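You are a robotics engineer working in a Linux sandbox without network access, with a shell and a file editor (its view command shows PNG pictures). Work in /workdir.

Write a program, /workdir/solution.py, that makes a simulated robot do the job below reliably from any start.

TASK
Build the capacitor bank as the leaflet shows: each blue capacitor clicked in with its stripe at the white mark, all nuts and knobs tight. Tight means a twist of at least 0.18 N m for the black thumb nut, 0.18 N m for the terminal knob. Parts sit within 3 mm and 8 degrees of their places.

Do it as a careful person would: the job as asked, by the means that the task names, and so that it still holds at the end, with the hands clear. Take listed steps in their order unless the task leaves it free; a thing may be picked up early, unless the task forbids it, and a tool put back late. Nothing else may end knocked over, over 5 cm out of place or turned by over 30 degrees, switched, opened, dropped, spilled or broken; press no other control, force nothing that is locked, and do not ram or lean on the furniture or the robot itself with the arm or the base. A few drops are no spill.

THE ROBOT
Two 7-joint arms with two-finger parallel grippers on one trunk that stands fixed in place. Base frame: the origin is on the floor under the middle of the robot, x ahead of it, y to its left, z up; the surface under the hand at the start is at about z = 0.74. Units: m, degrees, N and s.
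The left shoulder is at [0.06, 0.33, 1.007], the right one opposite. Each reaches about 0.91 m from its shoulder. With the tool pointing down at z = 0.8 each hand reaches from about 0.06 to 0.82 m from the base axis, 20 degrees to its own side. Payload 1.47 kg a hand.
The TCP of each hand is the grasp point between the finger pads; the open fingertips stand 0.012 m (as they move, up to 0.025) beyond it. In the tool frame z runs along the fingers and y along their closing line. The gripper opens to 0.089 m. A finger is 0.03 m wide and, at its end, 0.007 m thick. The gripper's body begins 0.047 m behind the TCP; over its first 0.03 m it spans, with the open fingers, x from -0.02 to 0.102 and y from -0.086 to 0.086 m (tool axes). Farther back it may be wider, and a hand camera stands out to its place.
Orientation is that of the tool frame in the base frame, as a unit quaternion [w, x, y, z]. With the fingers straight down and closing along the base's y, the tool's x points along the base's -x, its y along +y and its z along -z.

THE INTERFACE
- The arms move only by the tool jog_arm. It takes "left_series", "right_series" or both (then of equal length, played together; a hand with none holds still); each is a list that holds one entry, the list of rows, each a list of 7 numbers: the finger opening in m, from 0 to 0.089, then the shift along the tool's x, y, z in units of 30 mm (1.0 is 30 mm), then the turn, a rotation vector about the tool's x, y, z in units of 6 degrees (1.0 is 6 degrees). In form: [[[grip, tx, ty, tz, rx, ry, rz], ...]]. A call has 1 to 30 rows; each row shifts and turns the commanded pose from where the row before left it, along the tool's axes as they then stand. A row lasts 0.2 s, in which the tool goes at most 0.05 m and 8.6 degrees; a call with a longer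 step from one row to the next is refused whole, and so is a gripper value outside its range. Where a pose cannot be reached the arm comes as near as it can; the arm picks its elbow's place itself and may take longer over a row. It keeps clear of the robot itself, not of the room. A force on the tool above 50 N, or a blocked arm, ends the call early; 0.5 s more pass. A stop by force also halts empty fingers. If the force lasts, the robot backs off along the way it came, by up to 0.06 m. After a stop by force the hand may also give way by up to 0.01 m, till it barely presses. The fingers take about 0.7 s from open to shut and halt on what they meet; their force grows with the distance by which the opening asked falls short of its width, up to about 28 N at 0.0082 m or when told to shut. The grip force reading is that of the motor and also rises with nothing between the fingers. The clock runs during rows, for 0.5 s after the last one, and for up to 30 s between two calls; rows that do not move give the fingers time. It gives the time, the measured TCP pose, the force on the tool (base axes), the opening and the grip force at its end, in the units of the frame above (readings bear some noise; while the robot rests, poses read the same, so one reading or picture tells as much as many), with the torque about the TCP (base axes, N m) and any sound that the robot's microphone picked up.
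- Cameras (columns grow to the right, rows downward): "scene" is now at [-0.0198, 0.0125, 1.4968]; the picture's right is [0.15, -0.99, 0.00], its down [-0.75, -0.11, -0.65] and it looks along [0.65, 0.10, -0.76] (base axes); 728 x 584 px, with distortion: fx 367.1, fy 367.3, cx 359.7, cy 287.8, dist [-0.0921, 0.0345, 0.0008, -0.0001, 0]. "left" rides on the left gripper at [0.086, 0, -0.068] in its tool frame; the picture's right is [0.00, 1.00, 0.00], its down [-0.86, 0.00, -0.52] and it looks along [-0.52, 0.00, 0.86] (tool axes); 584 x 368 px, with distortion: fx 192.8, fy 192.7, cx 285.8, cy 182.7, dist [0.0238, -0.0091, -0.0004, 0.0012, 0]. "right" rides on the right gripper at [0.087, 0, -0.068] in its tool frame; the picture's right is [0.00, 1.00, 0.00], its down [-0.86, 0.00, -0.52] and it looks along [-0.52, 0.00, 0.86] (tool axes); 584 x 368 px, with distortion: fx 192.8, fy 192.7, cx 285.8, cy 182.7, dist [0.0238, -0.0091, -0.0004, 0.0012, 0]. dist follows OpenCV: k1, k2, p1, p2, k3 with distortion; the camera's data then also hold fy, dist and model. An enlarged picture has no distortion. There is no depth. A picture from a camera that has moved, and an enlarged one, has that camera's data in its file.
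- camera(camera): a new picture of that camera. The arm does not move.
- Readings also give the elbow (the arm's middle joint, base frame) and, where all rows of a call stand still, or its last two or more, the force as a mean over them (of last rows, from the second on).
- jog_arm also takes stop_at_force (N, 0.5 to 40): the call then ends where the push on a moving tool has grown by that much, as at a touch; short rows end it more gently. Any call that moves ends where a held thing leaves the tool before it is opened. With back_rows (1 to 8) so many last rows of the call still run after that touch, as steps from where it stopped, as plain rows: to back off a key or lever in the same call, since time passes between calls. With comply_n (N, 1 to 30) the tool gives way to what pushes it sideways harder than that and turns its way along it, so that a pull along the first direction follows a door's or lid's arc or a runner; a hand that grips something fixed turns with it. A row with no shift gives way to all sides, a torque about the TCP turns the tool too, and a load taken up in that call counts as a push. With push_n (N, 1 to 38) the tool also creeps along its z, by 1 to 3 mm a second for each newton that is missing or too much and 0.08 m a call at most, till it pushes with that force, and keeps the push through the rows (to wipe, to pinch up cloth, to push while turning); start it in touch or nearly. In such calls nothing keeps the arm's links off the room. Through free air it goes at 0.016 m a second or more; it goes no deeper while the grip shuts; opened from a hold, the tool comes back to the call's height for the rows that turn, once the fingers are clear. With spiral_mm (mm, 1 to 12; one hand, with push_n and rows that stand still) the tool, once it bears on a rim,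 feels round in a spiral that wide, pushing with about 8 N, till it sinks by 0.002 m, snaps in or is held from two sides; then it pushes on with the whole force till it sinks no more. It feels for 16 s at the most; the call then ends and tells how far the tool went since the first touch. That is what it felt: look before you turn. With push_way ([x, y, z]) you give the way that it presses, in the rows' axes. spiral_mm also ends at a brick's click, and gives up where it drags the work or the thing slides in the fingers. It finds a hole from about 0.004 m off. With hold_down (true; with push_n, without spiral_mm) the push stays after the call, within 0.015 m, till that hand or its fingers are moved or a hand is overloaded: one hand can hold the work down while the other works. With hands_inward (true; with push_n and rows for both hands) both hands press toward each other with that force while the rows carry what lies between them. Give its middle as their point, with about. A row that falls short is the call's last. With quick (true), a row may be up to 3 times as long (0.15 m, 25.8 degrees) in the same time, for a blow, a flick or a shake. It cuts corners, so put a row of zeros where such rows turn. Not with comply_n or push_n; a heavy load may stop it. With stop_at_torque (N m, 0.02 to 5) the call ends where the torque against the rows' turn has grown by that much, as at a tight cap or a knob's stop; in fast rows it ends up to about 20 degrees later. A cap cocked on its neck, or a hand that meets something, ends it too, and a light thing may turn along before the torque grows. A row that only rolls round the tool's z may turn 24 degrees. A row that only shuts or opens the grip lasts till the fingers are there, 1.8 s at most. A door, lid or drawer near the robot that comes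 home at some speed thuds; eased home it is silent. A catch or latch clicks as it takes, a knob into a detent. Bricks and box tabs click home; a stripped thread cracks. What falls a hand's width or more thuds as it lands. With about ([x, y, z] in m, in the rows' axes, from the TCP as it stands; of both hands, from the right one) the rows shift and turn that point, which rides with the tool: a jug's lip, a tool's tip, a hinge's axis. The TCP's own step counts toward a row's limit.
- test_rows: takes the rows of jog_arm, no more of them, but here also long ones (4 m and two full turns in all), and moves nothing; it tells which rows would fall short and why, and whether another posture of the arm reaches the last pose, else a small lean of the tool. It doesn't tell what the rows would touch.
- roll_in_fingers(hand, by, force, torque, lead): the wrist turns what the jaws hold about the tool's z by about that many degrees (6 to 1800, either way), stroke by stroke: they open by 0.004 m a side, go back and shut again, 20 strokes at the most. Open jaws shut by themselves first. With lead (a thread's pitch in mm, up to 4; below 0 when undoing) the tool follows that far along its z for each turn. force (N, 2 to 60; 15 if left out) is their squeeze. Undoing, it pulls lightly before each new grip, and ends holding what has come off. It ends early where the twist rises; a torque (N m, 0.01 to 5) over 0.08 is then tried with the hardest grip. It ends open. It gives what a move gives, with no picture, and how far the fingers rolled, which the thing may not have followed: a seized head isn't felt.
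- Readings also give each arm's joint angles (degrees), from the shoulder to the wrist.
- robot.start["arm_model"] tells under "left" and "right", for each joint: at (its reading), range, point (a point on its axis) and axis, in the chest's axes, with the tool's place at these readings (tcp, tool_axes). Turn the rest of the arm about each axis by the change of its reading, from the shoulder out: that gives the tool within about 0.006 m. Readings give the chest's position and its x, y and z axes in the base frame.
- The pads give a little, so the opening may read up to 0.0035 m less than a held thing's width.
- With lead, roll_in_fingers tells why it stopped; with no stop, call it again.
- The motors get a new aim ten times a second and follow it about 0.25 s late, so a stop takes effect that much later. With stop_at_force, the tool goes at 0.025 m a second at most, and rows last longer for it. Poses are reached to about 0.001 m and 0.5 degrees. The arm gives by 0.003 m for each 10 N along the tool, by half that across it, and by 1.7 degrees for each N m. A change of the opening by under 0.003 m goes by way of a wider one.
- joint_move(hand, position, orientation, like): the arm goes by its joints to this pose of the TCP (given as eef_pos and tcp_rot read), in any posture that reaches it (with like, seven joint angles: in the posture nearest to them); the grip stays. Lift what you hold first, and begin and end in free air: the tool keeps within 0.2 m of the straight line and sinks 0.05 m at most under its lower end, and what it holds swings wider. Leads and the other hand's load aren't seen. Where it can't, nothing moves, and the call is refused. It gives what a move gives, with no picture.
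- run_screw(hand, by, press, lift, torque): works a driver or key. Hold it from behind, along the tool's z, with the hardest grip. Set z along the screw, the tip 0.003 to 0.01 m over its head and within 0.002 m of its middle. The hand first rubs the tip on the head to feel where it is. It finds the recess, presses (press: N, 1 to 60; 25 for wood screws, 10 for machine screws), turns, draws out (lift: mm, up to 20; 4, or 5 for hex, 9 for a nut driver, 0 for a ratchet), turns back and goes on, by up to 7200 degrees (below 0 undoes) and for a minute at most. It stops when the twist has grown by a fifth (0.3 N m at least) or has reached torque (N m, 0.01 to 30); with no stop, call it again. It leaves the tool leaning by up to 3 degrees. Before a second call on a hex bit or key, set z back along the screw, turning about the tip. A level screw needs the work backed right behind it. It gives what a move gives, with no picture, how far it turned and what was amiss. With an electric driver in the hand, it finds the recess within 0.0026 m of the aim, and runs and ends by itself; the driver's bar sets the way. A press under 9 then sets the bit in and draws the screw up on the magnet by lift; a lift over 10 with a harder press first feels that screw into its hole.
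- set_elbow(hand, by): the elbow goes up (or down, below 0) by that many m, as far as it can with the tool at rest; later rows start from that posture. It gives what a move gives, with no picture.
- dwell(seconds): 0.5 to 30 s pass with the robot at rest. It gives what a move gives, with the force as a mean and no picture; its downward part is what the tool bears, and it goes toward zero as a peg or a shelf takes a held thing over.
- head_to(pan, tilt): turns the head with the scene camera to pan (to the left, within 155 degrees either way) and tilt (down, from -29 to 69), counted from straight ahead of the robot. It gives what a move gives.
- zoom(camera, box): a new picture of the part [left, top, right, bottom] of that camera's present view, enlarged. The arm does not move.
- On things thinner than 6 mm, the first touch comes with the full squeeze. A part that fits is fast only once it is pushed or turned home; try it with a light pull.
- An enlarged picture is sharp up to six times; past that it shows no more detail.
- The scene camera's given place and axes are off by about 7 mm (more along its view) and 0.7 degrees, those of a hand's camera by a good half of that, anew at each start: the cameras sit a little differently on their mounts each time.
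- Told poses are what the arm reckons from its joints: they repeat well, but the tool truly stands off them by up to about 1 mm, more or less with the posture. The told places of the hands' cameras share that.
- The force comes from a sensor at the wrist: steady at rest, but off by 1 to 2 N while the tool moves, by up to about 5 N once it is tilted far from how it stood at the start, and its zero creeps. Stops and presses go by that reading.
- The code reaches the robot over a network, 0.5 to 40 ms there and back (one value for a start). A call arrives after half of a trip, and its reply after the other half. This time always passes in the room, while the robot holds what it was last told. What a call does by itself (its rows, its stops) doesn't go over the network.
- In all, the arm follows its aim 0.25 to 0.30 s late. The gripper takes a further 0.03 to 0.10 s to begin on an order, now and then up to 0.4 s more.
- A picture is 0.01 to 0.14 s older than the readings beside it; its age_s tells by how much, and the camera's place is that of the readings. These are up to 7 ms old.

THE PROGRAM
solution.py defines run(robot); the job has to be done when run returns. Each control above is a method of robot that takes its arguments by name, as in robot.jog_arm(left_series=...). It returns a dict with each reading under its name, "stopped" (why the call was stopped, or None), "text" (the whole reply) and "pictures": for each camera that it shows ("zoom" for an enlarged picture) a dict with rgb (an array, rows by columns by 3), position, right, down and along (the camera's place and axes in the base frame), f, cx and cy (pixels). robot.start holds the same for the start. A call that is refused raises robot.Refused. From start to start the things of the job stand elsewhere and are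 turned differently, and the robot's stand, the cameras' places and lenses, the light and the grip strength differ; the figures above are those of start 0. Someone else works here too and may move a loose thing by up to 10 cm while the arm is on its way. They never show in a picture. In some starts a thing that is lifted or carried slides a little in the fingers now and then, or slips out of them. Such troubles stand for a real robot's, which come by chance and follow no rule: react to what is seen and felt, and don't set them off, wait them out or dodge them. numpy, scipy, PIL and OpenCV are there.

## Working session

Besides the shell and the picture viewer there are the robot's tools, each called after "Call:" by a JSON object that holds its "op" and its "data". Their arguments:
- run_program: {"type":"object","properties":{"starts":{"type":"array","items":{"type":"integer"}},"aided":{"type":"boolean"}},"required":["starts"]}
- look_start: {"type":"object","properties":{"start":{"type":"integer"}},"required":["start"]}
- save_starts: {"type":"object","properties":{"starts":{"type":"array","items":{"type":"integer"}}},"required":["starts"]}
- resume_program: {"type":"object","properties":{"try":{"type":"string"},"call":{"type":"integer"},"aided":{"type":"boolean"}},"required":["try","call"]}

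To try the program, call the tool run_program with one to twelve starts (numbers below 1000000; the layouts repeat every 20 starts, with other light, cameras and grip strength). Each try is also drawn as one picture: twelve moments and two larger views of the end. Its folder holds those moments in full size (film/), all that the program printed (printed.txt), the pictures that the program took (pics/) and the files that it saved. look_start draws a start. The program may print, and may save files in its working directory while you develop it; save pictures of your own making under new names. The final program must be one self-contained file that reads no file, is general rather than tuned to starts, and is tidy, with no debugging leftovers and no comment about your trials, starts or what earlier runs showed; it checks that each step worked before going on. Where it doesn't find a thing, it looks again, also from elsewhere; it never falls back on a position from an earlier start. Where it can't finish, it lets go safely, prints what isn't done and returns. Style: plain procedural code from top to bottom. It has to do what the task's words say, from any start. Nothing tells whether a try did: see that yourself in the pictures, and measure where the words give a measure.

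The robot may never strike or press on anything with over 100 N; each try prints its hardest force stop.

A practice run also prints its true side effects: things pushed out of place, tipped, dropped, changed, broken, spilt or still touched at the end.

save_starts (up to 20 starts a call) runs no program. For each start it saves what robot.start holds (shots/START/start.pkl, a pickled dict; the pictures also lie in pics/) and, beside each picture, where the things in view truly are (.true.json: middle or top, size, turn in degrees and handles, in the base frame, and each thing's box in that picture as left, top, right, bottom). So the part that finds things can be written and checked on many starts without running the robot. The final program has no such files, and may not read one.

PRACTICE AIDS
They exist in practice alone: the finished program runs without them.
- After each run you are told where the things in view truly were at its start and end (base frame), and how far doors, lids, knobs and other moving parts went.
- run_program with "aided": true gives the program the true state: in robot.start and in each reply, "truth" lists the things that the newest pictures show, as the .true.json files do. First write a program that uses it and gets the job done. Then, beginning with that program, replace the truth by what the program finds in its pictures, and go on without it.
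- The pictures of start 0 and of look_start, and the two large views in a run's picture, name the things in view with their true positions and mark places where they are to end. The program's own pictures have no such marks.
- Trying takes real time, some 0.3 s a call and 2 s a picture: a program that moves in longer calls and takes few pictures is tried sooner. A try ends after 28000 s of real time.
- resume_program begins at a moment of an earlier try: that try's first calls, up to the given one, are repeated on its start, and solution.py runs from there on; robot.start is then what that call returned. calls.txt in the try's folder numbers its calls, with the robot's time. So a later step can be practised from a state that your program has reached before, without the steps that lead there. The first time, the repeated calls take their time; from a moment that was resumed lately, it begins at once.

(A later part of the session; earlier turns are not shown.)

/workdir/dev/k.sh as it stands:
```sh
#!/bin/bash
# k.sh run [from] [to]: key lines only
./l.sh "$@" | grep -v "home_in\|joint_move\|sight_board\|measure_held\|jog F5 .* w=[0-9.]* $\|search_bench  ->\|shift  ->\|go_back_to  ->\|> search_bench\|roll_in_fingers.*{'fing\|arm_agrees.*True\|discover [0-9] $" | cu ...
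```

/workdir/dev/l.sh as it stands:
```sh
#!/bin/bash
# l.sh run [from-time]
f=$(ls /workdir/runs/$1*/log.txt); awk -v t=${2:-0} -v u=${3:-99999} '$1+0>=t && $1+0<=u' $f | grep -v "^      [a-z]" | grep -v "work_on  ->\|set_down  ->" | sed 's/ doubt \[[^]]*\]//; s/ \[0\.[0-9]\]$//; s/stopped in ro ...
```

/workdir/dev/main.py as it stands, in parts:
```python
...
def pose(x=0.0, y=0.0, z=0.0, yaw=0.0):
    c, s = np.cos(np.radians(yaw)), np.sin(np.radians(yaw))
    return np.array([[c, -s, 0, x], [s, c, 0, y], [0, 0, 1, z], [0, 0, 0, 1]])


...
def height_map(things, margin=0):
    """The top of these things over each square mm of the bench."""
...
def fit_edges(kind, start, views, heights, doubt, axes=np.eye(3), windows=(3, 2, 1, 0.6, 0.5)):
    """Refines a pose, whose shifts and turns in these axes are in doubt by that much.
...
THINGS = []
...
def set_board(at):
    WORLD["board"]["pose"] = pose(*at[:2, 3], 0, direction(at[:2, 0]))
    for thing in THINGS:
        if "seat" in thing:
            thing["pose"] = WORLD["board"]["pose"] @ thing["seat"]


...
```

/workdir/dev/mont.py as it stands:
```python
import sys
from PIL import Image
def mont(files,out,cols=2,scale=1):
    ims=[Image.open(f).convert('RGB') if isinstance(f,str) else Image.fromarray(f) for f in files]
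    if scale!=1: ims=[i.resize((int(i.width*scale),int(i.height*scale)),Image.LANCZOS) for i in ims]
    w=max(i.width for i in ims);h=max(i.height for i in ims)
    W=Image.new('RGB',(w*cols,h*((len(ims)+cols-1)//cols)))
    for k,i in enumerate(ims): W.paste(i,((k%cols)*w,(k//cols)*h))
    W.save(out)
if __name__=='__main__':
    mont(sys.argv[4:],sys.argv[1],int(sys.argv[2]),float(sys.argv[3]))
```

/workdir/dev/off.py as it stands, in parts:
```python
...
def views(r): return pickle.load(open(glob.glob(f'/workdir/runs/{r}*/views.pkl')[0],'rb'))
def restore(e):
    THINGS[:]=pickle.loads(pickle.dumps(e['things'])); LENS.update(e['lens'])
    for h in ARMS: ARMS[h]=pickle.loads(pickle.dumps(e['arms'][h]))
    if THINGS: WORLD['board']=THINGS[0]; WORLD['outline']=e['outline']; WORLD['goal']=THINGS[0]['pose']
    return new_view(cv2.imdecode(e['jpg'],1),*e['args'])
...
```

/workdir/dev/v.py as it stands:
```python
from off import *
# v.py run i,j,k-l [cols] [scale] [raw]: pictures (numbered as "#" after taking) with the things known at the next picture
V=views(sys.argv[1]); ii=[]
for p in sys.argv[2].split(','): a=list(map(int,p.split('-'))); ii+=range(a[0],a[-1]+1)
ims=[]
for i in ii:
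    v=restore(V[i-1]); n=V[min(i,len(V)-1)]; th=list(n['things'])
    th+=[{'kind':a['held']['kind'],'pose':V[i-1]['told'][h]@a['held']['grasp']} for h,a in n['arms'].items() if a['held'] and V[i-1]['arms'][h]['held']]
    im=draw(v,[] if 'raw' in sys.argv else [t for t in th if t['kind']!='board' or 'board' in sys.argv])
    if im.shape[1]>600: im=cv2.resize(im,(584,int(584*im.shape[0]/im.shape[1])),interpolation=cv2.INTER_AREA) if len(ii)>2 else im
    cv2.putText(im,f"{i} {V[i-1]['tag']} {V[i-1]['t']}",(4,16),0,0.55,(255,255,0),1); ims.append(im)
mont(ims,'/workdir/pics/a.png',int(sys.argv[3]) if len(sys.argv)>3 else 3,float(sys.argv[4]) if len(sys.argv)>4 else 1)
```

Call:
{"op": "run_program", "data": {"starts": [3,5,6,8], "aided": true}}

```text
start 3: the program ran to its end; ended at 1685 s after 761 calls; force stops 0; side effects: none; picture: runs/029_start3/film.png
truly, at the start (base frame, m): link board middle [0.661, -0.002, 0.781], turned -88.0 degrees; hold-down strap middle [0.521, 0.017, 0.745], turned -88.0 degrees; sleeved bus bar middle [0.453, -0.032, 0.757], turned -80.0 degrees; sleeved bus bar middle [0.504, -0.225, 0.757], turned 146.0 degrees; snubber capacitor middle [0.698, -0.258, 0.757], turned 25.0 degrees; link capacitor middle [0.675, 0.181, 0.765], turned 171.0 degrees; link capacitor middle [0.751, 0.299, 0.765], turned -88.0 degrees; link capacitor middle [0.791, 0.389, 0.765], turned -88.0 degrees; link capacitor middle [0.535, 0.165, 0.765], turned 168.0 degrees; link capacitor middle [0.661, 0.312, 0.765], turned -172.0 degrees; link capacitor middle [0.688, 0.478, 0.765], turned -87.0 degrees; black thumb nut middle [0.624, -0.193, 0.748], turned -87.0 degrees; terminal knob middle [0.7, -0.387, 0.751], turned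 77.0 degrees; black thumb nut middle [0.708, -0.168, 0.748], turned 32.0 degrees; terminal knob middle [0.69, -0.455, 0.751], turned -40.0 degrees
truly, at the end (base frame, m): link board middle [0.621, 0.017, 0.781], turned -90.0 degrees; hold-down strap middle [0.647, 0.017, 0.809], turned -90.0 degrees; sleeved bus bar middle [0.553, 0.09, 0.791], turned 90.0 degrees; sleeved bus bar middle [0.552, -0.055, 0.791], turned -90.0 degrees; snubber capacitor middle [0.552, 0.018, 0.772], turned -90.0 degrees; link capacitor middle [0.677, -0.035, 0.779], turned -90.0 degrees; link capacitor middle [0.678, 0.017, 0.779], turned -91.0 degrees; link capacitor middle [0.678, 0.069, 0.779], turned -90.0 degrees; link capacitor middle [0.615, -0.035, 0.779], turned -91.0 degrees; link capacitor middle [0.616, 0.017, 0.779], turned -91.0 degrees; link capacitor middle [0.616, 0.069, 0.779], turned -90.0 degrees; black thumb nut middle [0.646, -0.075, 0.822], turned -121.0 degrees; terminal knob middle [0.553, 0.061, 0.791], turned 88.0 degrees; black thumb nut middle [0.647, 0.109, 0.822], turned 26.0 degrees; terminal knob middle [0.552, -0.025, 0.791], turned -59.0 degrees
Setback: the strap slipped out
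Setback: the strap slipped out
Setback: the capacitor slipped out
Setback: the left hand did not get through: None
Setback: the left hand did not get through: None
Setback: the left hand did not get through: None
Setback: the left hand did not get through: None
Setback: the capacitor slipped out
Setback: the capacitor slipped out
Setback: the fingers did not get the nut
Setback: the red bar slipped out
Setback: the red bar slipped out
Setback: the blue bar slipped out
Setback: the blue bar slipped out
Setback: the snubber slipped out
The capacitor bank is built.
sim 1684.8 pics 188

start 5: the program ran to its end; ended at 454 s after 269 calls; force stops 0; side effects: cb board is still touched; picture: runs/029_start5/film.png
truly, at the start (base frame, m): link board middle [0.676, 0.046, 0.781], turned -90.0 degrees; hold-down strap middle [0.553, 0.319, 0.745], turned 91.0 degrees; sleeved bus bar middle [0.522, 0.107, 0.757], turned 95.0 degrees; sleeved bus bar middle [0.6, -0.119, 0.757], turned 12.0 degrees; snubber capacitor middle [0.635, -0.279, 0.757], turned -112.0 degrees; link capacitor middle [0.706, 0.238, 0.765], turned -127.0 degrees; link capacitor middle [0.755, 0.326, 0.765], turned 93.0 degrees; link capacitor middle [0.876, 0.393, 0.765], turned -89.0 degrees; link capacitor middle [0.626, 0.206, 0.765], turned 115.0 degrees; link capacitor middle [0.63, 0.303, 0.765], turned -15.0 degrees; link capacitor middle [0.795, 0.422, 0.765], turned 174.0 degrees; black thumb nut middle [0.75, -0.154, 0.748], turned 72.0 degrees; terminal knob middle [0.819, -0.213, 0.751], turned -100.0 degrees; black thumb nut middle [0.772, -0.237, 0.748], turned 107.0 degrees; terminal knob middle [0.527, -0.254, 0.751], turned 44.0 degrees
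truly, at the end (base frame, m): link board middle [0.607, 0.048, 0.781], turned -89.0 degrees; hold-down strap middle [0.553, 0.319, 0.745], turned 91.0 degrees; sleeved bus bar middle [0.5, 0.237, 0.757], turned 90.0 degrees; sleeved bus bar middle [0.6, -0.119, 0.757], turned 12.0 degrees; snubber capacitor middle [0.635, -0.279, 0.757], turned -112.0 degrees; link capacitor middle [0.72, 0.073, 0.768], turned -48.0 degrees; link capacitor middle [0.755, 0.326, 0.765], turned 93.0 degrees; link capacitor middle [0.876, 0.393, 0.765], turned -89.0 degrees; link capacitor middle [0.602, -0.004, 0.779], turned -89.0 degrees; link capacitor middle [0.66, 0.017, 0.781], turned -168.0 degrees; link capacitor middle [0.795, 0.422, 0.765], turned 174.0 degrees; black thumb nut middle [0.75, -0.154, 0.748], turned 72.0 degrees; terminal knob middle [0.819, -0.213, 0.751], turned -100.0 degrees; black thumb nut middle [0.772, -0.237, 0.748], turned 107.0 degrees; terminal knob middle [0.527, -0.254, 0.751], turned 44.0 degrees; leaflet middle [0.909, 0.07, 0.873], turned -93.0 degrees
Setback: the board is not where it was
Setback: the fingers did not get the capacitor
Setback: the capacitor slipped out
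Setback: the capacitor slipped out
Setback: a finger met something by the capacitor
Setback: a finger met something by the capacitor
Setback: a finger met something by the capacitor
Setback: a finger met something by the capacitor
Setback: a finger met something by the capacitor
Setback: a finger met something by the capacitor
given up
sim 453.7 pics 67

start 6: the program ran to its end; ended at 1260 s after 640 calls; force stops 0; side effects: none; picture: runs/029_start6/film.png
truly, at the start (base frame, m): link board middle [0.637, 0.0, 0.781], turned -173.0 degrees; hold-down strap middle [0.455, 0.029, 0.745], turned -87.0 degrees; sleeved bus bar middle [0.478, 0.195, 0.757], turned -138.0 degrees; sleeved bus bar middle [0.463, -0.253, 0.757], turned 177.0 degrees; snubber capacitor middle [0.628, -0.231, 0.757], turned 101.0 degrees; link capacitor middle [0.67, 0.274, 0.765], turned 19.0 degrees; link capacitor middle [0.738, 0.367, 0.765], turned 42.0 degrees; link capacitor middle [0.674, 0.462, 0.765], turned -43.0 degrees; link capacitor middle [0.701, 0.198, 0.765], turned 24.0 degrees; link capacitor middle [0.521, 0.32, 0.765], turned 113.0 degrees; link capacitor middle [0.616, 0.366, 0.765], turned 113.0 degrees; black thumb nut middle [0.69, -0.197, 0.748], turned 95.0 degrees; terminal knob middle [0.808, -0.338, 0.751], turned -178.0 degrees; black thumb nut middle [0.87, -0.185, 0.748], turned 65.0 degrees; terminal knob middle [0.558, -0.291, 0.751], turned -171.0 degrees
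truly, at the end (base frame, m): link board middle [0.569, 0.0, 0.781], turned -173.0 degrees; hold-down strap middle [0.573, -0.026, 0.809], turned -173.0 degrees; sleeved bus bar middle [0.632, 0.077, 0.791], turned 7.0 degrees; sleeved bus bar middle [0.488, 0.058, 0.791], turned -172.0 degrees; snubber capacitor middle [0.561, 0.068, 0.772], turned -173.0 degrees; link capacitor middle [0.576, -0.056, 0.779], turned -173.0 degrees; link capacitor middle [0.568, 0.005, 0.779], turned -173.0 degrees; link capacitor middle [0.619, 0.012, 0.779], turned -172.0 degrees; link capacitor middle [0.524, -0.063, 0.779], turned -172.0 degrees; link capacitor middle [0.627, -0.05, 0.779], turned -172.0 degrees; link capacitor middle [0.516, -0.002, 0.779], turned -173.0 degrees; black thumb nut middle [0.663, -0.014, 0.822], turned 84.0 degrees; terminal knob middle [0.595, -0.64, 0.747], turned -66.0 degrees; black thumb nut middle [0.481, -0.038, 0.822], turned 72.0 degrees; terminal knob middle [0.558, -0.291, 0.751], turned -171.0 degrees
Setback: the nut slipped out
Setback: the blue bar slipped out
Setback: the snubber slipped out
Setback: the red knob slipped out
Setback: the red knob slipped out
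Setback: the fingers did not get the red knob
Setback: the fingers did not get the red knob
Setback: the fingers did not get the red knob
Setback: the fingers did not get the red knob
Setback: the fingers did not get the red knob
Setback: the fingers did not get the red knob
Setback: the right hand did not get through: None
given up
sim 1260.4 pics 159

start 8: the program ran to its end; ended at 1491 s after 620 calls; force stops 1, the hardest at 50 N; side effects: none; picture: runs/029_start8/film.png
truly, at the start (base frame, m): link board middle [0.652, -0.026, 0.781], turned -100.0 degrees; hold-down strap middle [0.44, -0.295, 0.745], turned -91.0 degrees; sleeved bus bar middle [0.532, 0.187, 0.757], turned -86.0 degrees; sleeved bus bar middle [0.471, 0.004, 0.757], turned -178.0 degrees; snubber capacitor middle [0.565, -0.232, 0.757], turned -54.0 degrees; link capacitor middle [0.696, 0.177, 0.765], turned 14.0 degrees; link capacitor middle [0.802, 0.316, 0.765], turned 43.0 degrees; link capacitor middle [0.663, 0.479, 0.765], turned 163.0 degrees; link capacitor middle [0.476, 0.124, 0.765], turned 175.0 degrees; link capacitor middle [0.698, 0.259, 0.765], turned 9.0 degrees; link capacitor middle [0.532, 0.361, 0.765], turned 34.0 degrees; black thumb nut middle [0.679, -0.192, 0.748], turned -169.0 degrees; terminal knob middle [0.603, -0.328, 0.751], turned -21.0 degrees; black thumb nut middle [0.753, -0.224, 0.748], turned -89.0 degrees; terminal knob middle [0.522, -0.374, 0.751], turned -115.0 degrees
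truly, at the end (base frame, m): link board middle [0.613, -0.019, 0.781], turned -101.0 degrees; hold-down strap middle [0.638, -0.023, 0.809], turned -101.0 degrees; sleeved bus bar middle [0.56, 0.065, 0.791], turned 79.0 degrees; sleeved bus bar middle [0.533, -0.078, 0.791], turned -100.0 degrees; snubber capacitor middle [0.546, -0.007, 0.772], turned -101.0 degrees; link capacitor middle [0.598, -0.069, 0.779], turned -101.0 degrees; link capacitor middle [0.679, 0.021, 0.779], turned -101.0 degrees; link capacitor middle [0.618, 0.033, 0.779], turned -101.0 degrees; link capacitor middle [0.659, -0.081, 0.779], turned -100.0 degrees; link capacitor middle [0.669, -0.03, 0.779], turned -101.0 degrees; link capacitor middle [0.608, -0.018, 0.779], turned -100.0 degrees; black thumb nut middle [0.656, 0.066, 0.822], turned 180.0 degrees; terminal knob middle [0.554, 0.036, 0.791], turned -9.0 degrees; black thumb nut middle [0.621, -0.114, 0.822], turned -110.0 degrees; terminal knob middle [0.538, -0.049, 0.791], turned -178.0 degrees
Setback: the blue bar slipped out
Setback: the capacitor slipped out
Setback: the nut slipped out
Setback: the snubber slipped out
Setback: the blue knob slipped out
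The capacitor bank is built.
sim 1491.4 pics 148
```

```bash
cd /workdir/dev; ./k.sh 029_start5 84 | cut -c1-180 | grep -v "> work_on\|measure_any\|push_n': 3" | head -90
```

```text
   84.7 # 10 discover 1 strap(555.7,316.3,0|90.7,0) TRUTH d=[2.7, -2.7, 0.0] dyaw=-0.3 tilt=0 snubber(633.9,-275.6,0|-111.6,0) TRUTH d=[-1.1, 3.4, 0.0] dyaw=0.4 tilt=0 capacit
   84.7 # 10 get_bearings  -> None [11.78, -4.63, -4.03, 0.23, 0.03, -0.64]
   84.7 # 10 board_goal 2 -> (615.1,55.5,0|-89.5,0) 
   84.7 # 10 board_goal 10 -> (605.1,45.5,0|-89.5,0) 
   94.3 # 12 inspect left red bar(525.3,75.2,0|94.9,0) -> True  TRUTH d=[0.8, -2.4, 0.0] dyaw=-0.1 tilt=0 share 0.79
   94.3 # 12 > shift red bar(525.3,75.2,0|94.9,0) (-43,-67,34|180,0) [board(605.1,45.5,0|-89.5,0),board(640.1,45.5,0|-89.5,0)]
  101.7 # 12 take left red bar(525.3,75.2,0|94.9,0) (67.7,0,36.6|-90,180) 4.50 16 -> None w=5.0
  101.7 # 12 > set_down left (500,275,36.6|0,180)
  106.3 # 12    jog F3 at (499.8,275,36.9|0.2,179.8) F=[0, 0, -0.3] w=5.0 
  111.2 # 12 > slide_board (605.1,45.5,0|-89.5,0)
  122.9 # 13    jog F18 at (600.3,46.7,39.8|-89.4,179.8) F=[3.8, -0.3, 0.3] w=47.5 
  124.9 # 14 slide_board  -> None 
  132.8 # 16 inspect left capacitor(627.7,205.2,0|114.5,0) 118.59 -> True  TRUTH d=[1.8, -0.8, 0.1] dyaw=-0.5 tilt=0 share 0.50
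  138.8 # 16 take left capacitor(627.7,205.2,0|114.5,0) (0,0,36.3|0,180) 35 14 -> None w=34.7
  147.6 # 18 SETBACK the board is not where it was
  147.6 # 18 > set_down left (525,-175,35.2|-89.4,179.9)
  153.1 # 18    jog F3 at (526,-175,37.2|-89.1,179.7) F=[-0.1, -0.5, 0.5] w=34.7 touch
  160.5 # 20 inspect left capacitor(525.8,-175.8,0|-88.9,0) -89.08 -> True  TRUTH d=[-0.2, 0.2, 0.1] dyaw=0.1 tilt=0 share 0.37
  167.7 # 20 take left capacitor(525.8,-175.8,0|-88.9,0) (0,0,36.3|0,180) 35 14 -> None w=34.7
  174.0 # 22    jog F17 at (602.9,-4,51|-89.6,179.3) F=[-0.6, -0.7, 3.5] w=34.7 
  176.2 # 22    jog_arm {'push_n': 17} at (602.8,-4,50.1|-89.5,179.4) F=[-5.9, 3.2, 15.5] w=34.7  {'heard': 'snap'}
  176.2 # 22 put_in left (52,-4,14|0,0) -> None under 15.9
  181.5 # 24 measure_seated left capacitor(603,-4.9,14|-89.4,0) -> [0.88, -0.23, 2.29, 0.32, -0.72, -0.0] best 0.62
  184.4 # 26 inspect left capacitor(706.2,238.9,0|-127,0) 239.00 -> True  TRUTH d=[0.2, 0.9, 0.1] dyaw=0.0 tilt=0 share 0.42
  193.8 # 26 SETBACK the fingers did not get the capacitor
  198.7 # 27 discover 1 capacitor(630.6,193.8,0|-116.5,0) TRUTH d=[-1.4, -1.2, 0.0] dyaw=-2.5 tilt=0
  203.3 # 29 inspect left capacitor(632.9,195.5,0|-114.1,0) 243.49 -> True  TRUTH d=[0.9, 0.6, 0.1] dyaw=-0.1 tilt=0 share 0.42
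  209.3 # 29 take left capacitor(632.9,195.5,0|-114.1,0) (0,0,36.3|0,180) 35 14 -> None w=34.7
  212.0 # 29 INJECTED DROP capacitor at (684.1,28.1,81.9|-93.3,179.9) over board True
  212.0 # 29 SETBACK the capacitor slipped out
  219.5 # 31 discover 2 capacitor(723.9,73.1,0|-47,0) TRUTH d=[3.8, 0.1, -3.0] dyaw=1.0 tilt=12
  222.8 # 33 inspect left capacitor(629.8,302.3,0|-15.7,0) -14.69 -> True  TRUTH d=[-0.2, -0.7, 0.1] dyaw=-0.7 tilt=0 share 0.50
  229.2 # 33 take left capacitor(629.8,302.3,0|-15.7,0) (0,0,36.3|0,180) 35 14 -> None w=34.7
  234.3 # 35 INJECTED DROP capacitor at (665.4,-5.1,64|-89.6,179.7) over board True
  234.3 # 35 SETBACK the capacitor slipped out
  243.2 # 37 discover 2 capacitor(666.9,-8.2,41|-130.9,82) TRUTH d=[0.3, -1.3, 3.5] dyaw=37.1 tilt=90
  257.4 # 41 inspect left capacitor(666,-8,42.9|-168.4,90.1) None -> True  TRUTH d=[0.6, -0.5, 1.9] dyaw=-0.4 tilt=90 share 0.67
  257.4 # 41 > shift capacitor(666,-8,42.9|-168.4,90.1) (52,58,14|0,0)
  266.1 # 41    jog F5 at (657.7,31.9,82.3|-78.5,120.2) F=[-0.9, 0.6, 2.4] w=50.8 touch
  266.1 # 41 SETBACK a finger met something by the capacitor
  273.9 # 42 survey  -> None {} [1.2]
  298.6 # 46 inspect left capacitor(666.7,-8.2,42.3|-165.5,89.8) None -> True  TRUTH d=[0.8, -0.9, 1.4] dyaw=2.5 tilt=90 share 0.63
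  298.6 # 46 > shift capacitor(666.7,-8.2,42.3|-165.5,89.8) (52,58,14|0,0)
  307.0 # 46    jog F5 at (658.9,21.8,74.9|-76.1,120.8) F=[0.4, 0.7, 0.1] w=50.8 touch
  307.0 # 46 SETBACK a finger met something by the capacitor
  323.6 # 50 inspect left capacitor(666.9,-8.6,44.8|144,93.8) None -> True  TRUTH d=[1.2, -1.3, 2.2] dyaw=-48.0 tilt=90 share 0.70
  323.6 # 50 > shift capacitor(666.9,-8.6,44.8|144,93.8) (52,58,14|0,0)
  333.2 # 50    jog F5 at (658.6,29.6,87.9|-77.1,116.5) F=[0, 0.7, 0.3] w=50.8 touch
  333.2 # 50 SETBACK a finger met something by the capacitor
  350.2 # 54 inspect left capacitor(666.7,-8.4,45.9|161.7,93.1) None -> True  TRUTH d=[1.4, -0.9, 3.5] dyaw=-30.3 tilt=90 share 0.70
  350.2 # 54 > shift capacitor(666.7,-8.4,45.9|161.7,93.1) (52,58,14|0,0)
  359.6 # 54    jog F5 at (658.6,29.1,86.4|-77.6,117.4) F=[-0.2, 0.6, 0.3] w=50.8 touch
  359.6 # 54 SETBACK a finger met something by the capacitor
  377.7 # 58 inspect left capacitor(666.6,-8,44.3|149.1,93.4) None -> True  TRUTH d=[0.9, -0.7, 1.8] dyaw=-42.9 tilt=90 share 0.74
  377.7 # 58 > shift capacitor(666.6,-8,44.3|149.1,93.4) (52,58,14|0,0)
  387.1 # 58    jog F5 at (657.9,26.1,86|-76.8,116.7) F=[-0.2, 0.7, 0.1] w=50.8 touch
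  387.1 # 58 SETBACK a finger met something by the capacitor
  404.5 # 62 inspect left capacitor(666.2,-7.8,44.8|156.6,92.7) None -> True  TRUTH d=[1, -0.4, 2.6] dyaw=-35.4 tilt=90 share 0.72
  404.5 # 62 > shift capacitor(666.2,-7.8,44.8|156.6,92.7) (52,58,14|0,0)
  414.0 # 62    jog F5 at (659,22.3,82.4|-78,117.7) F=[-0.1, 0.6, -0.6] w=50.8 touch
  414.0 # 62 SETBACK a finger met something by the capacitor
  421.6 # 63 survey  -> None {} [1.2]
  445.0 # 67 inspect left capacitor(666.8,-8.1,45.1|177,93) None -> True  TRUTH d=[1.4, -0.7, 2.8] dyaw=-15.0 tilt=90 share 0.63
  445.0 # 67 > shift capacitor(666.8,-8.1,45.1|177,93) (52,58,14|0,0)
  453.7 # 67    jog F5 at (660.7,23.3,61.1|-77.6,127.4) F=[0.2, 0.2, 0.4] w=50.8 touch
  453.7 # 67 SETBACK a finger met something by the capacitor
  453.7 # 67 END
```

```bash
cd /workdir/dev; ./l.sh 029_start5 108 176 | grep "sight\|measure_held\|home_in" | cut -c1-180; python3 v.py 029_start5 14,17,18 3 1 board
```

```text
  115.2 # 13 sight_board view -> True (675.7,45,0|-89.5,0)share 0.66
  117.0 # 13    home_in off [0.37, 0.12] miss [-0.23, 0.12, 0.17]
  124.9 # 14 sight_board view -> True (606.9,46.6,0|-89.3,0)share 0.63
  132.8 # 15 sight_board view False -> True (604.7,45.3,0|-89.4,0)share 0.67
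  147.6 # 17 measure_held left 2 -> True [-1.9, 0.3, 35.2, 0, 0.2, -0.0]best 0.70 TRUTH d=[0.1, -1, 2.0] dyaw=-0.1 tilt=1
  147.6 # 18 sight_board view False -> False (606.4,45,0|-89.3,0)share 0.20
  147.6 # 18 sight_board view -> False (604.7,45.3,0|-89.4,0)share 0.20
  160.5 # 19 sight_board view False -> True (606.9,47.8,0|-89.6,0)share 0.50
  170.9 # 21 measure_held left 2 -> True [-1.4, 0.4, 34.2, 0, 0.5, -0.1]best 0.81 TRUTH d=[-0, -1.3, 2.2] dyaw=-0.5 tilt=0
  170.9 # 22 sight_board view -> True (605.8,47.2,0|-89.4,0)share 0.65
  172.5 # 22    home_in off [-0.47, 0.01] miss [-0.07, -0.09, -0.08]
```

View /workdir/pics/a.png

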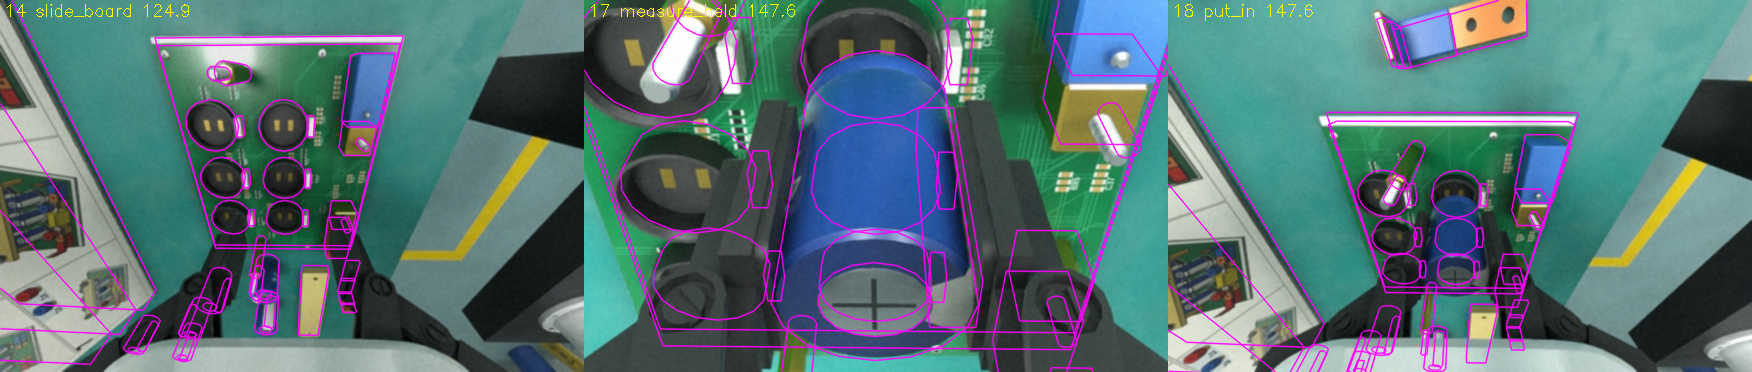

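```bash
cd /workdir/dev; grep -h "calibrate" ../runs/029_start*/log.txt | cut -c1-220; cat > t_.py <<'EOF'
from off import *
rng=np.random.default_rng(0)
res={}
for r in ('029_start5','029_start6','029_start8'):
    V=views(r)
    for i,e in enumerate(V[:-1]):
        if e['tag']!='put_in': continue
        v=restore(e); ref=V[i+1]['things'][0]['pose']
        if r=='029_start5' and i==17: ref=V[21]['things'][0]['pose']; ref=pose(605.8,47.2,0,-89.4)
        for k in range(4):
            a=rng.uniform(0,6.28); st=pose(3.5*np.cos(a),3.5*np.sin(a))@ref@pose(yaw=rng.normal()*0.4); set_board(st); H=height_map(THINGS)
            for name,w,d in (('3',(3,2,1,.6,.5),(3,3,.7,.1,.1,1.5)),('5',(5,3,2,1,.6,.5),(3,3,.7,.1,.1,1.5)),('55',(5,4,3,2,1.4,1,.6,.5),(5,5,.7,.1,.1,1.5))):
                at,s,_=fit_edges('board',st,[v],H,d,windows=w); res.setdefault(name,[]).append((norm((at-ref)[:2,3]),s))
for k,x in res.items():
    x=np.array(x); print(k,len(x),'ok',((x[:,0]<0.7)&(x[:,1]>0.4)).mean(),'false',((x[:,0]>1)&(x[:,1]>0.4)).mean(), 'shares of wrong',np.sort(x[x[:,0]>1,1])[-5:].round(2),'lowest right',np.sort(x[x[:,0]<.7,1])[:5].round(2))
EOF
python3 t_.py
```

```text
   71.6 #  9 calibrate  -> None {'left': [2.09, -3.33, 5.12, 0.17, -0.09, -0.04], 'right': [1.62, -3.55, 5.97, -0.48, 0.13, 0.24]}(659.6,-1.7,0.0|-88.1,0.0) TRUTH d=[-1.4, 0.3, 0.2] dyaw=-0.1 tilt=0 [1.3]
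   74.2 #  9 calibrate  -> None {'left': [1.61, -1.55, -5.81, 0.28, -0.78, -0.06], 'right': [-1.83, -3.44, 3.76, -0.14, 0.04, 0.23]}(675.1,45.5,0.0|-89.5,0.0) TRUTH d=[-0.9, -0.5, 0.2] dyaw=0.5 tilt=0 [1.3]
   70.7 #  9 calibrate  -> None {'left': [-0.37, -2.94, 0.61, -0.23, -0.27, -0.07], 'right': [-1.05, -2.72, -5.33, -0.76, 0.15, -0.26]}(637.0,0.4,0.0|-172.9,0.0) TRUTH d=[-0.0, 0.4, 0.2] dyaw=0.1 tilt=0 [1.3]
   73.2 #  9 calibrate  -> None {'left': [0.62, -1.49, 3.77, -0.22, 0.26, -0.37], 'right': [3.69, -3.21, -2.7, -0.25, -0.03, 0.06]}(651.4,-25.7,0.0|-100.3,0.0) TRUTH d=[-0.6, 0.3, 0.2] dyaw=-0.3 tilt=0 [1.3]
3 120 ok 0.44166666666666665 false 0.041666666666666664 shares of wrong [0.43 0.44 0.47 0.49 0.53] lowest right [0.35 0.39 0.39 0.41 0.46]
5 120 ok 0.9416666666666667 false 0.008333333333333333 shares of wrong [0.24 0.29 0.46] lowest right [0.35 0.4  0.42 0.43 0.45]
55 120 ok 0.9666666666666667 false 0.008333333333333333 shares of wrong [0.51] lowest right [0.43 0.44 0.47 0.47 0.48]
```

```bash
cd /workdir/dev; ./k.sh 029_start6 930 | cut -c1-180 | grep -v "> work_on\|measure_any\|push_n': 3\|jog F3" | head -70
```

```text
  932.0 #109 take right snubber(522,159,0|-170.4,0) (0,0,34.9|180,180) 26 14 -> None w=25.9
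  938.7 #111    jog F5 at (559.3,68,58.4|6.9,179.3) F=[-0.5, 0.7, -0.4] w=25.9 touch
  940.9 #111    jog_arm {'push_n': 5} at (559.5,67.9,49.7|7,179.6) F=[-1.5, -0.2, 5.0] w=25.9 
  940.9 #111 put_in right (0,-67,15|0,0) -> None under 14.9
  946.1 #113 measure_seated right snubber(559.5,66.9,15|-172.8,0) -> [-0.43, -0.16, 0.5, 0.6, 0.29, 0.01] best 0.59
  949.4 #115 inspect right red knob(807,-339,0|136.5,0) None -> True  TRUTH d=[-1, -1, 0.4] dyaw=-45.5 tilt=0 share 0.61
  949.4 #115 > shift red knob(807,-339,0|136.5,0) (-43,-67,39|0,0)
  955.7 #115 take right red knob(807,-339,0|136.5,0) (3.9,3.9,29.4|-135,170) 26 16 -> None w=25.9
  955.7 #115 > set_down right (725,-300,29.4|0,170)
  967.7 #117 inspect right red knob(730.5,-300.9,0|132.9,0) 15.14 -> True  TRUTH d=[-1.5, -0.9, 0.4] dyaw=-47.1 tilt=0 share 0.67
  973.4 #117 take right red knob(730.5,-300.9,0|132.9,0) (0,0,32.4|-120,180) 26 14 -> None w=25.2
  976.7 #117 INJECTED DROP red knob at (602.2,35.6,128.2|34.7,179.8) over board True
  976.7 #117 SETBACK the red knob slipped out
  984.0 #119 discover 2 red knob(609.4,-17.2,84.7|-71.8,57.9) TRUTH d=[1.2, 3.6, 4.7] dyaw=96.2 tilt=0
 1000.6 #123 inspect right red knob(607.1,-33.9,77.6|57.9,24.2) None -> True  TRUTH d=[0.5, -1.9, 2.0] dyaw=-134.1 tilt=0 share 0.72
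 1000.6 #123 > shift red knob(607.1,-33.9,77.6|57.9,24.2) (-43,-67,39|0,0)
 1009.6 #123 take right red knob(607.1,-33.9,77.6|57.9,24.2) (0,0,28.1|-98.5,180) 26 16 -> None w=25.5
 1009.6 #123 > set_down right (600,-175,28.1|-60,180)
 1025.9 #125 inspect right red knob(595.6,-168.5,0|51.1,0) 38.57 -> True  TRUTH d=[-0.4, -1.5, 0.4] dyaw=-123.9 tilt=0 share 0.75
 1031.3 #125 take right red knob(595.6,-168.5,0|51.1,0) (0,0,32.4|-40,180) 26 14 -> None w=25.2
 1033.6 #125 INJECTED DROP red knob at (602.6,35.4,127.9|24.6,179.7) over board True
 1033.6 #125 SETBACK the red knob slipped out
 1041.5 #126 discover 1 red knob(398.5,-470.7,19.2|20,107.8) TRUTH d=[-157.6, -190.4, 4.8] dyaw=-169.0 tilt=0
 1041.5 #126 survey  -> None
 1059.5 #130 inspect right red knob(408.8,-496.7,23.2|122.2,178.2) None -> True  TRUTH d=[-186, 143, 4.8] dyaw=-171.8 tilt=64 share 0.25
 1059.5 #130 > shift red knob(408.8,-496.7,23.2|122.2,178.2) (-43,-67,39|0,0)
 1071.7 #130 SETBACK the fingers did not get the red knob
 1076.7 #131 discover 1 red knob(419.9,-557.7,25.5|-41.5,136.9) TRUTH d=[-178.7, 89.2, 10.1] dyaw=24.5 tilt=64
 1089.7 #135 inspect right red knob(408.9,-518.8,22.8|46.6,180) None -> True  TRUTH d=[-186.1, 121.2, 4.4] dyaw=112.6 tilt=64 share 0.00
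 1089.7 #135 > shift red knob(408.9,-518.8,22.8|46.6,180) (-43,-67,39|0,0)
 1102.3 #135 SETBACK the fingers did not get the red knob
 1110.5 #136 discover 1 red knob(418.8,-561,24.7|-152.1,131.9) TRUTH d=[-179.1, 87, 10.1] dyaw=-86.1 tilt=64
 1128.6 #140 inspect right red knob(409.6,-521.3,22.8|-28.5,179.8) None -> True  TRUTH d=[-185.4, 118.8, 4.4] dyaw=37.5 tilt=64 share 0.10
 1128.6 #140 > shift red knob(409.6,-521.3,22.8|-28.5,179.8) (-43,-67,39|0,0)
 1139.5 #140 SETBACK the fingers did not get the red knob
 1143.1 #141 discover 1 red knob(419.7,-560.5,24.9|-142.7,132.2) TRUTH d=[-178.8, 87.2, 10.3] dyaw=-76.7 tilt=64
 1159.8 #145 inspect right red knob(409.4,-525,22.8|150.4,179.9) None -> True  TRUTH d=[-185.6, 115, 4.4] dyaw=-143.6 tilt=64 share 0.40
 1159.8 #145 > shift red knob(409.4,-525,22.8|150.4,179.9) (-43,-67,39|0,0)
 1171.4 #145 SETBACK the fingers did not get the red knob
 1177.6 #146 discover 1 red knob(419.8,-560.5,24.9|135.3,132.8) TRUTH d=[-178.7, 87.1, 10.2] dyaw=-158.7 tilt=64
 1191.0 #150 inspect right red knob(409.1,-522.5,22.8|39.5,179.9) None -> True  TRUTH d=[-185.9, 117.5, 4.4] dyaw=105.5 tilt=64 share 0.45
 1191.0 #150 > shift red knob(409.1,-522.5,22.8|39.5,179.9) (-43,-67,39|0,0)
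 1202.5 #150 SETBACK the fingers did not get the red knob
 1209.3 #151 discover 1 red knob(399.2,-467.3,19.9|-29.4,109.5) TRUTH d=[-156.7, -186.8, 5.1] dyaw=141.6 tilt=0
 1209.3 #151 survey  -> None
 1224.5 #155 inspect right red knob(408.7,-495.8,23|-146.9,179) None -> True  TRUTH d=[-186.1, 144.1, 4.6] dyaw=-80.9 tilt=64 share 0.45
 1224.5 #155 > shift red knob(408.7,-495.8,23|-146.9,179) (-43,-67,39|0,0)
 1238.0 #155 SETBACK the fingers did not get the red knob
 1244.1 #156 discover 1 red knob(422.3,-558.5,24.9|126.2,132.1) TRUTH d=[-177.8, 88.3, 10.3] dyaw=-167.8 tilt=64
 1257.3 #159    right hand out of reach, approached as far as the arm can: row 27 (row 27: joint 6, 7 at its end (1 is at the shoulder); short by 0.004 m and 3.0 degrees)[33.8
 1258.1 #159    right hand out of reach, approached as far as the arm can: row 1 (row 1: joint 6, 7 at its end (1 is at the shoulder); short by 0.011 m and 7.0 degrees)[33.8, 
 1258.1 #159 SETBACK the right hand did not get through: None
 1260.4 #159    right hand out of reach, approached as far as the arm can: row 1 (row 1: joint 6, 7 at its end (1 is at the shoulder); short by 0.032 m and 0.0 degrees)[33.2, 
 1260.4 #159 SETBACK the right hand did not get through: None
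 1260.4 #159 END
```

```bash
cd /workdir/dev; python3 v.py 029_start6 126,127,128,129,130,131 3 0.9
```

```text
(no output)
```

View /workdir/pics/a.png

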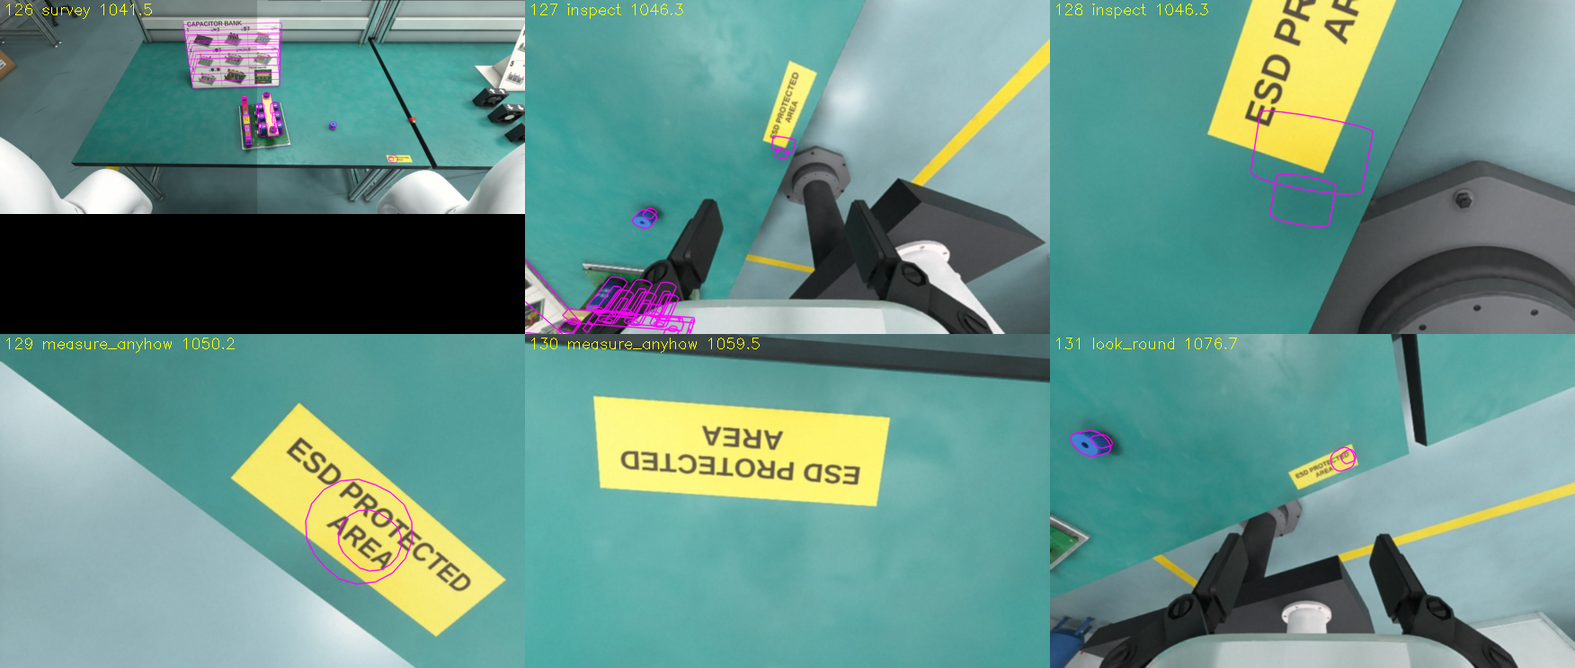

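```bash
cd /workdir/dev; grep -B3 "did not get through" ../runs/029_start3/log.txt | cut -c1-290 | head -24; echo; grep -B2 -A6 "did not get the nut" ../runs/029_start3/log.txt | cut -c1-200; echo; grep -B2 -A3 "right hand did not" ../runs/029_start6/log.txt | cut -c1-300 | head -8; echo; grep -n -i -B4 -A4 "above\|50 N\|over 50\|overload" ../runs/029_start8/log.txt | cut -c1-220 | head -30
```

```text
  330.0 # 42 work_on  -> None  [2.4]
  330.0 # 42 > work_on capacitor (0.0,-4.0,14.0|0.0,0.0)
  331.7 # 42    left hand out of reach, approached as far as the arm can: row 2 (row 2: joint 6 at its end (1 is at the shoulder); short by 0.001 m and 4.0 degrees)[-2.2, 74.6, 50.4, 26.5, 150.3, -88.7, -93.3]
  331.7 # 42 SETBACK the left hand did not get through: None
  332.8 # 42    joint_move left drift 50 -> 51 [-1.4, 75.4, 51.0, 24.5, 149.4, -89.7, -93.5]
  332.8 # 42 > work_on capacitor (0.0,-4.0,14.0|0.0,0.0)
  333.8 # 42    left hand out of reach, approached as far as the arm can: row 1 (row 1: the arm is stretched; short by 0.0 m and 6.0 degrees)[-1.7, 75.3, 52.1, 25.2, 148.4, -89.7, -94.4]
  333.8 # 42 SETBACK the left hand did not get through: None
--
  355.6 # 45    jog_arm {'stop_at_force': 5} at (597.6,192.5,36.4|-26.2,179.9) F=[0.3, -0.1, 0.1] w=48.4  {}
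  356.8 # 45 take left capacitor(597.6,192.2,-0.0|-26.4,0.0) (0.0,0.0,36.3|0.0,180.0) 35 14 -> None w=34.9 [0.0]
  359.9 # 45    left hand out of reach, approached as far as the arm can: row 12 (row 12: joint 6, 7 at its end (1 is at the shoulder); short by 0.023 m and 7.0 degrees)[-4.0, 83.1, 91.6, 62.2, 95.3, -94.6, -175.3]
  359.9 # 45 SETBACK the left hand did not get through: None
--
  379.8 # 47    jog_arm {'stop_at_force': 5} at (549.0,198.4,36.5|-53.8,179.9) F=[0.0, -0.4, 0.0] w=48.9  {}
  381.3 # 47 take left capacitor(549.4,198.8,-0.0|-54.0,0.0) (0.0,0.0,36.3|0.0,180.0) 35 14 -> None w=34.9 [0.0]
  382.4 # 47    left hand out of reach, approached as far as the arm can: row 2 (row 2: joint 6, 7 at its end (1 is at the shoulder); short by 0.029 m and 4.0 degrees)[-20.0, 87.8, 94.5, 80.2, 91.3, -94.8, -175.2]
  382.4 # 47 SETBACK the left hand did not get through: None

  624.8 # 95    joint_move right drift 22 -> 10 [7.6, 46.8, 10.5, 67.6, -8.3, 66.3, 2.0]
  627.2 # 95    jog_arm {'stop_at_force': 5} at (707.6,-167.0,28.4|16.1,179.9) F=[-0.1, -0.5, -0.9] w=42.0  {}
  629.6 # 95 SETBACK the fingers did not get the nut
  630.7 # 95 > search_bench False
  632.5 # 96 sight_board view False -> True (619.3,17.1,0.0|-87.9,0.0)share 0.62 doubt [0.37, 0.44, 0.43, 0.1, 0.09, 0.2] [0.0]
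  632.5 # 96 discover 1 nut(650.9,-144.6,0.0|39.0,0.0) TRUTH d=[0.9, 1.4, -0.0] dyaw=7.0 tilt=0 [0.0]
  632.5 # 96 search_bench  -> None {} [0.2]
  632.5 # 96 > work_on nut (-92.0,27.0,74.0|0.0,0.0)
  633.9 # 97 sight_board view False -> True (619.6,17.0,0.0|-88.0,0.0)share 0.59 doubt [0.25, 0.34, 0.37, 0.1, 0.1, 0.17] [0.0]

 1257.3 #159    right hand out of reach, approached as far as the arm can: row 27 (row 27: joint 6, 7 at its end (1 is at the shoulder); short by 0.004 m and 3.0 degrees)[33.8, 81.9, -104.8, 133.6, -106.4, -94.9, 175.5]
 1258.1 #159    right hand out of reach, approached as far as the arm can: row 1 (row 1: joint 6, 7 at its end (1 is at the shoulder); short by 0.011 m and 7.0 degrees)[33.8, 81.6, -104.8, 134.2, -106.1, -94.7, 175.1]
 1258.1 #159 SETBACK the right hand did not get through: None
 1258.9 #159    joint_move right drift 105 -> 104 [34.0, 80.7, -104.5, 134.0, -106.5, -94.0, 175.3]
 1259.6 #159    joint_move right drift 104 -> 105 [34.0, 80.7, -104.6, 134.0, -106.5, -94.0, 175.4]
 1259.6 #159 > work_on red knob (-43.0,-67.0,39.0|0.0,0.0)
 1260.4 #159    right hand out of reach, approached as far as the arm can: row 1 (row 1: joint 6, 7 at its end (1 is at the shoulder); short by 0.032 m and 0.0 degrees)[33.2, 81.5, -104.5, 132.9, -105.8, -94.7, 175.6]
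 1260.4 #159 SETBACK the right hand did not get through: None

47-  103.8 # 12    joint_move left drift 113 -> 113 [-71.6, -41.6, 103.2, 116.5, 47.2, 62.1, -78.8]
48-  106.8 # 12    jog_arm {'stop_at_force': 5} at (432.9,1.6,36.6|-87.7,179.8) F=[-0.3, 0.3, 0.1] w=20.9  {}
49-  108.0 # 12 take left blue bar(500.6,3.8,0.0|-178.0,0.0) (67.7,0.0,36.6|90.0,180.0) 4.50 16 -> None w=5.3 [0.0]
50-  108.0 # 12 > set_down left (450.0,-25.0,36.6|-20.0,180.0)
51:  109.5 # 12    jog_arm {} at (436.6,-3.6,58.5|-88.2,179.7) F=[-1.3, 0.2, 2.2] w=12.2 stopped in row 5 (left hand): the force on the tool passed its limit at 50 N (the readings {'stops so far': '1, the hardest at 50 N
52-  109.5 # 12 INJECTED DROP blue bar at (436.6,-3.6,58.5|-88.2,179.7) over board False
53-  109.5 # 12 SETBACK the blue bar slipped out
54-  111.3 # 12    joint_move left drift 115 -> 115 [-73.3, -41.5, 104.8, 115.1, 46.6, 62.3, -78.5]
55-  111.3 # 12 > search_bench False
--
68-  118.5 # 15 arm_agrees left [(431.3,1.0,96.6|-88.2,180.0),(431.3,1.0,36.6|-88.2,180.0),(450.0,-25.0,96.6|-20.0,180.0),(450.0,-25.0,36.6|-20.0,180.0)] -> True  [0.0]
69-  122.4 # 15    joint_move left drift 114 -> 113 [-71.0, -41.3, 103.1, 117.0, 47.0, 61.6, -78.8]
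70-  123.2 # 15    joint_move left drift 113 -> 113 [-71.0, -41.3, 103.1, 117.0, 46.9, 61.6, -78.8]
71-  123.9 # 15    joint_move left drift 113 -> 113 [-71.0, -41.3, 103.1, 117.0, 46.9, 61.6, -78.8]
72:  126.9 # 15    jog_arm {'stop_at_force': 5} at (431.5,1.3,36.1|-88.1,179.9) F=[-0.2, 0.3, 0.1] w=20.1  {'stops so far': '1, the hardest at 50 N'}
73-  127.9 # 15 take left blue bar(498.9,3.1,0.0|-178.2,0.0) (67.7,0.0,36.6|90.0,180.0) 4.50 16 -> None w=4.9 [0.0]
74-  127.9 # 15 > set_down left (450.0,-25.0,36.6|-20.0,180.0)
75:  133.2 # 15    jog_arm {'stop_at_force': 3} at (450.1,-24.8,36.3|-20.0,179.8) F=[-0.3, 0.3, -0.4] w=4.9  {'stops so far': '1, the hardest at 50 N'}
76:  135.4 # 15    jog_arm {'push_n': 3} at (450.3,-24.9,36.0|-20.0,179.8) F=[-0.8, 0.4, 2.6] w=4.9  {'stops so far': '1, the hardest at 50 N'}
77-  138.1 # 15    joint_move left drift 117 -> 117 [-74.7, -52.8, 100.6, 108.5, 56.3, 70.6, -13.7]
78-  138.1 # 15 set_down  -> None  [0.0]
79-  138.1 # 15 shift  -> None  [0.2]
80-  138.1 # 15 > slide_board (611.0,-16.6,0.0|-100.4,0.0)
81-  143.8 # 15    joint_move left drift 44 -> 12 [-82.6, -12.5, 11.2, 121.1, 2.8, 71.1, -2.7]
82-  149.5 # 15    joint_move right drift 27 -> 12 [19.8, 44.9, 11.8, 71.4, -9.1, 64.7, -47.5]
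83-  149.5 # 16 sight_board view -> True (651.2,-24.9,0.0|-100.3,0.0)share 0.59 doubt [0.11, 0.11, 0.21, 0.09, 0.09, 0.07] [0.0]
84-  151.5 # 16    home_in off [0.68, 0.04] miss [-0.52, -0.16, -0.13]
85:  152.5 # 16    jog_arm {'stop_at_force': 5} at (645.5,-23.5,38.7|79.7,179.7) F=[0.2, 0.0, 0.1] w=58.1  {'stops so far': '1, the hardest at 50 N'}
86:  156.2 # 16    jog_arm {'stop_at_force': 18} at (607.1,-16.5,39.0|79.6,179.8) F=[2.7, -2.0, 0.4] w=47.5  {'stops so far': '1, the hardest at 50 N'}
87-  158.2 # 17 sight_board view -> True (612.6,-18.0,0.0|-100.3,0.0)share 0.59 doubt [0.11, 0.11, 0.2, 0.09, 0.09, 0.08] [0.0]
```

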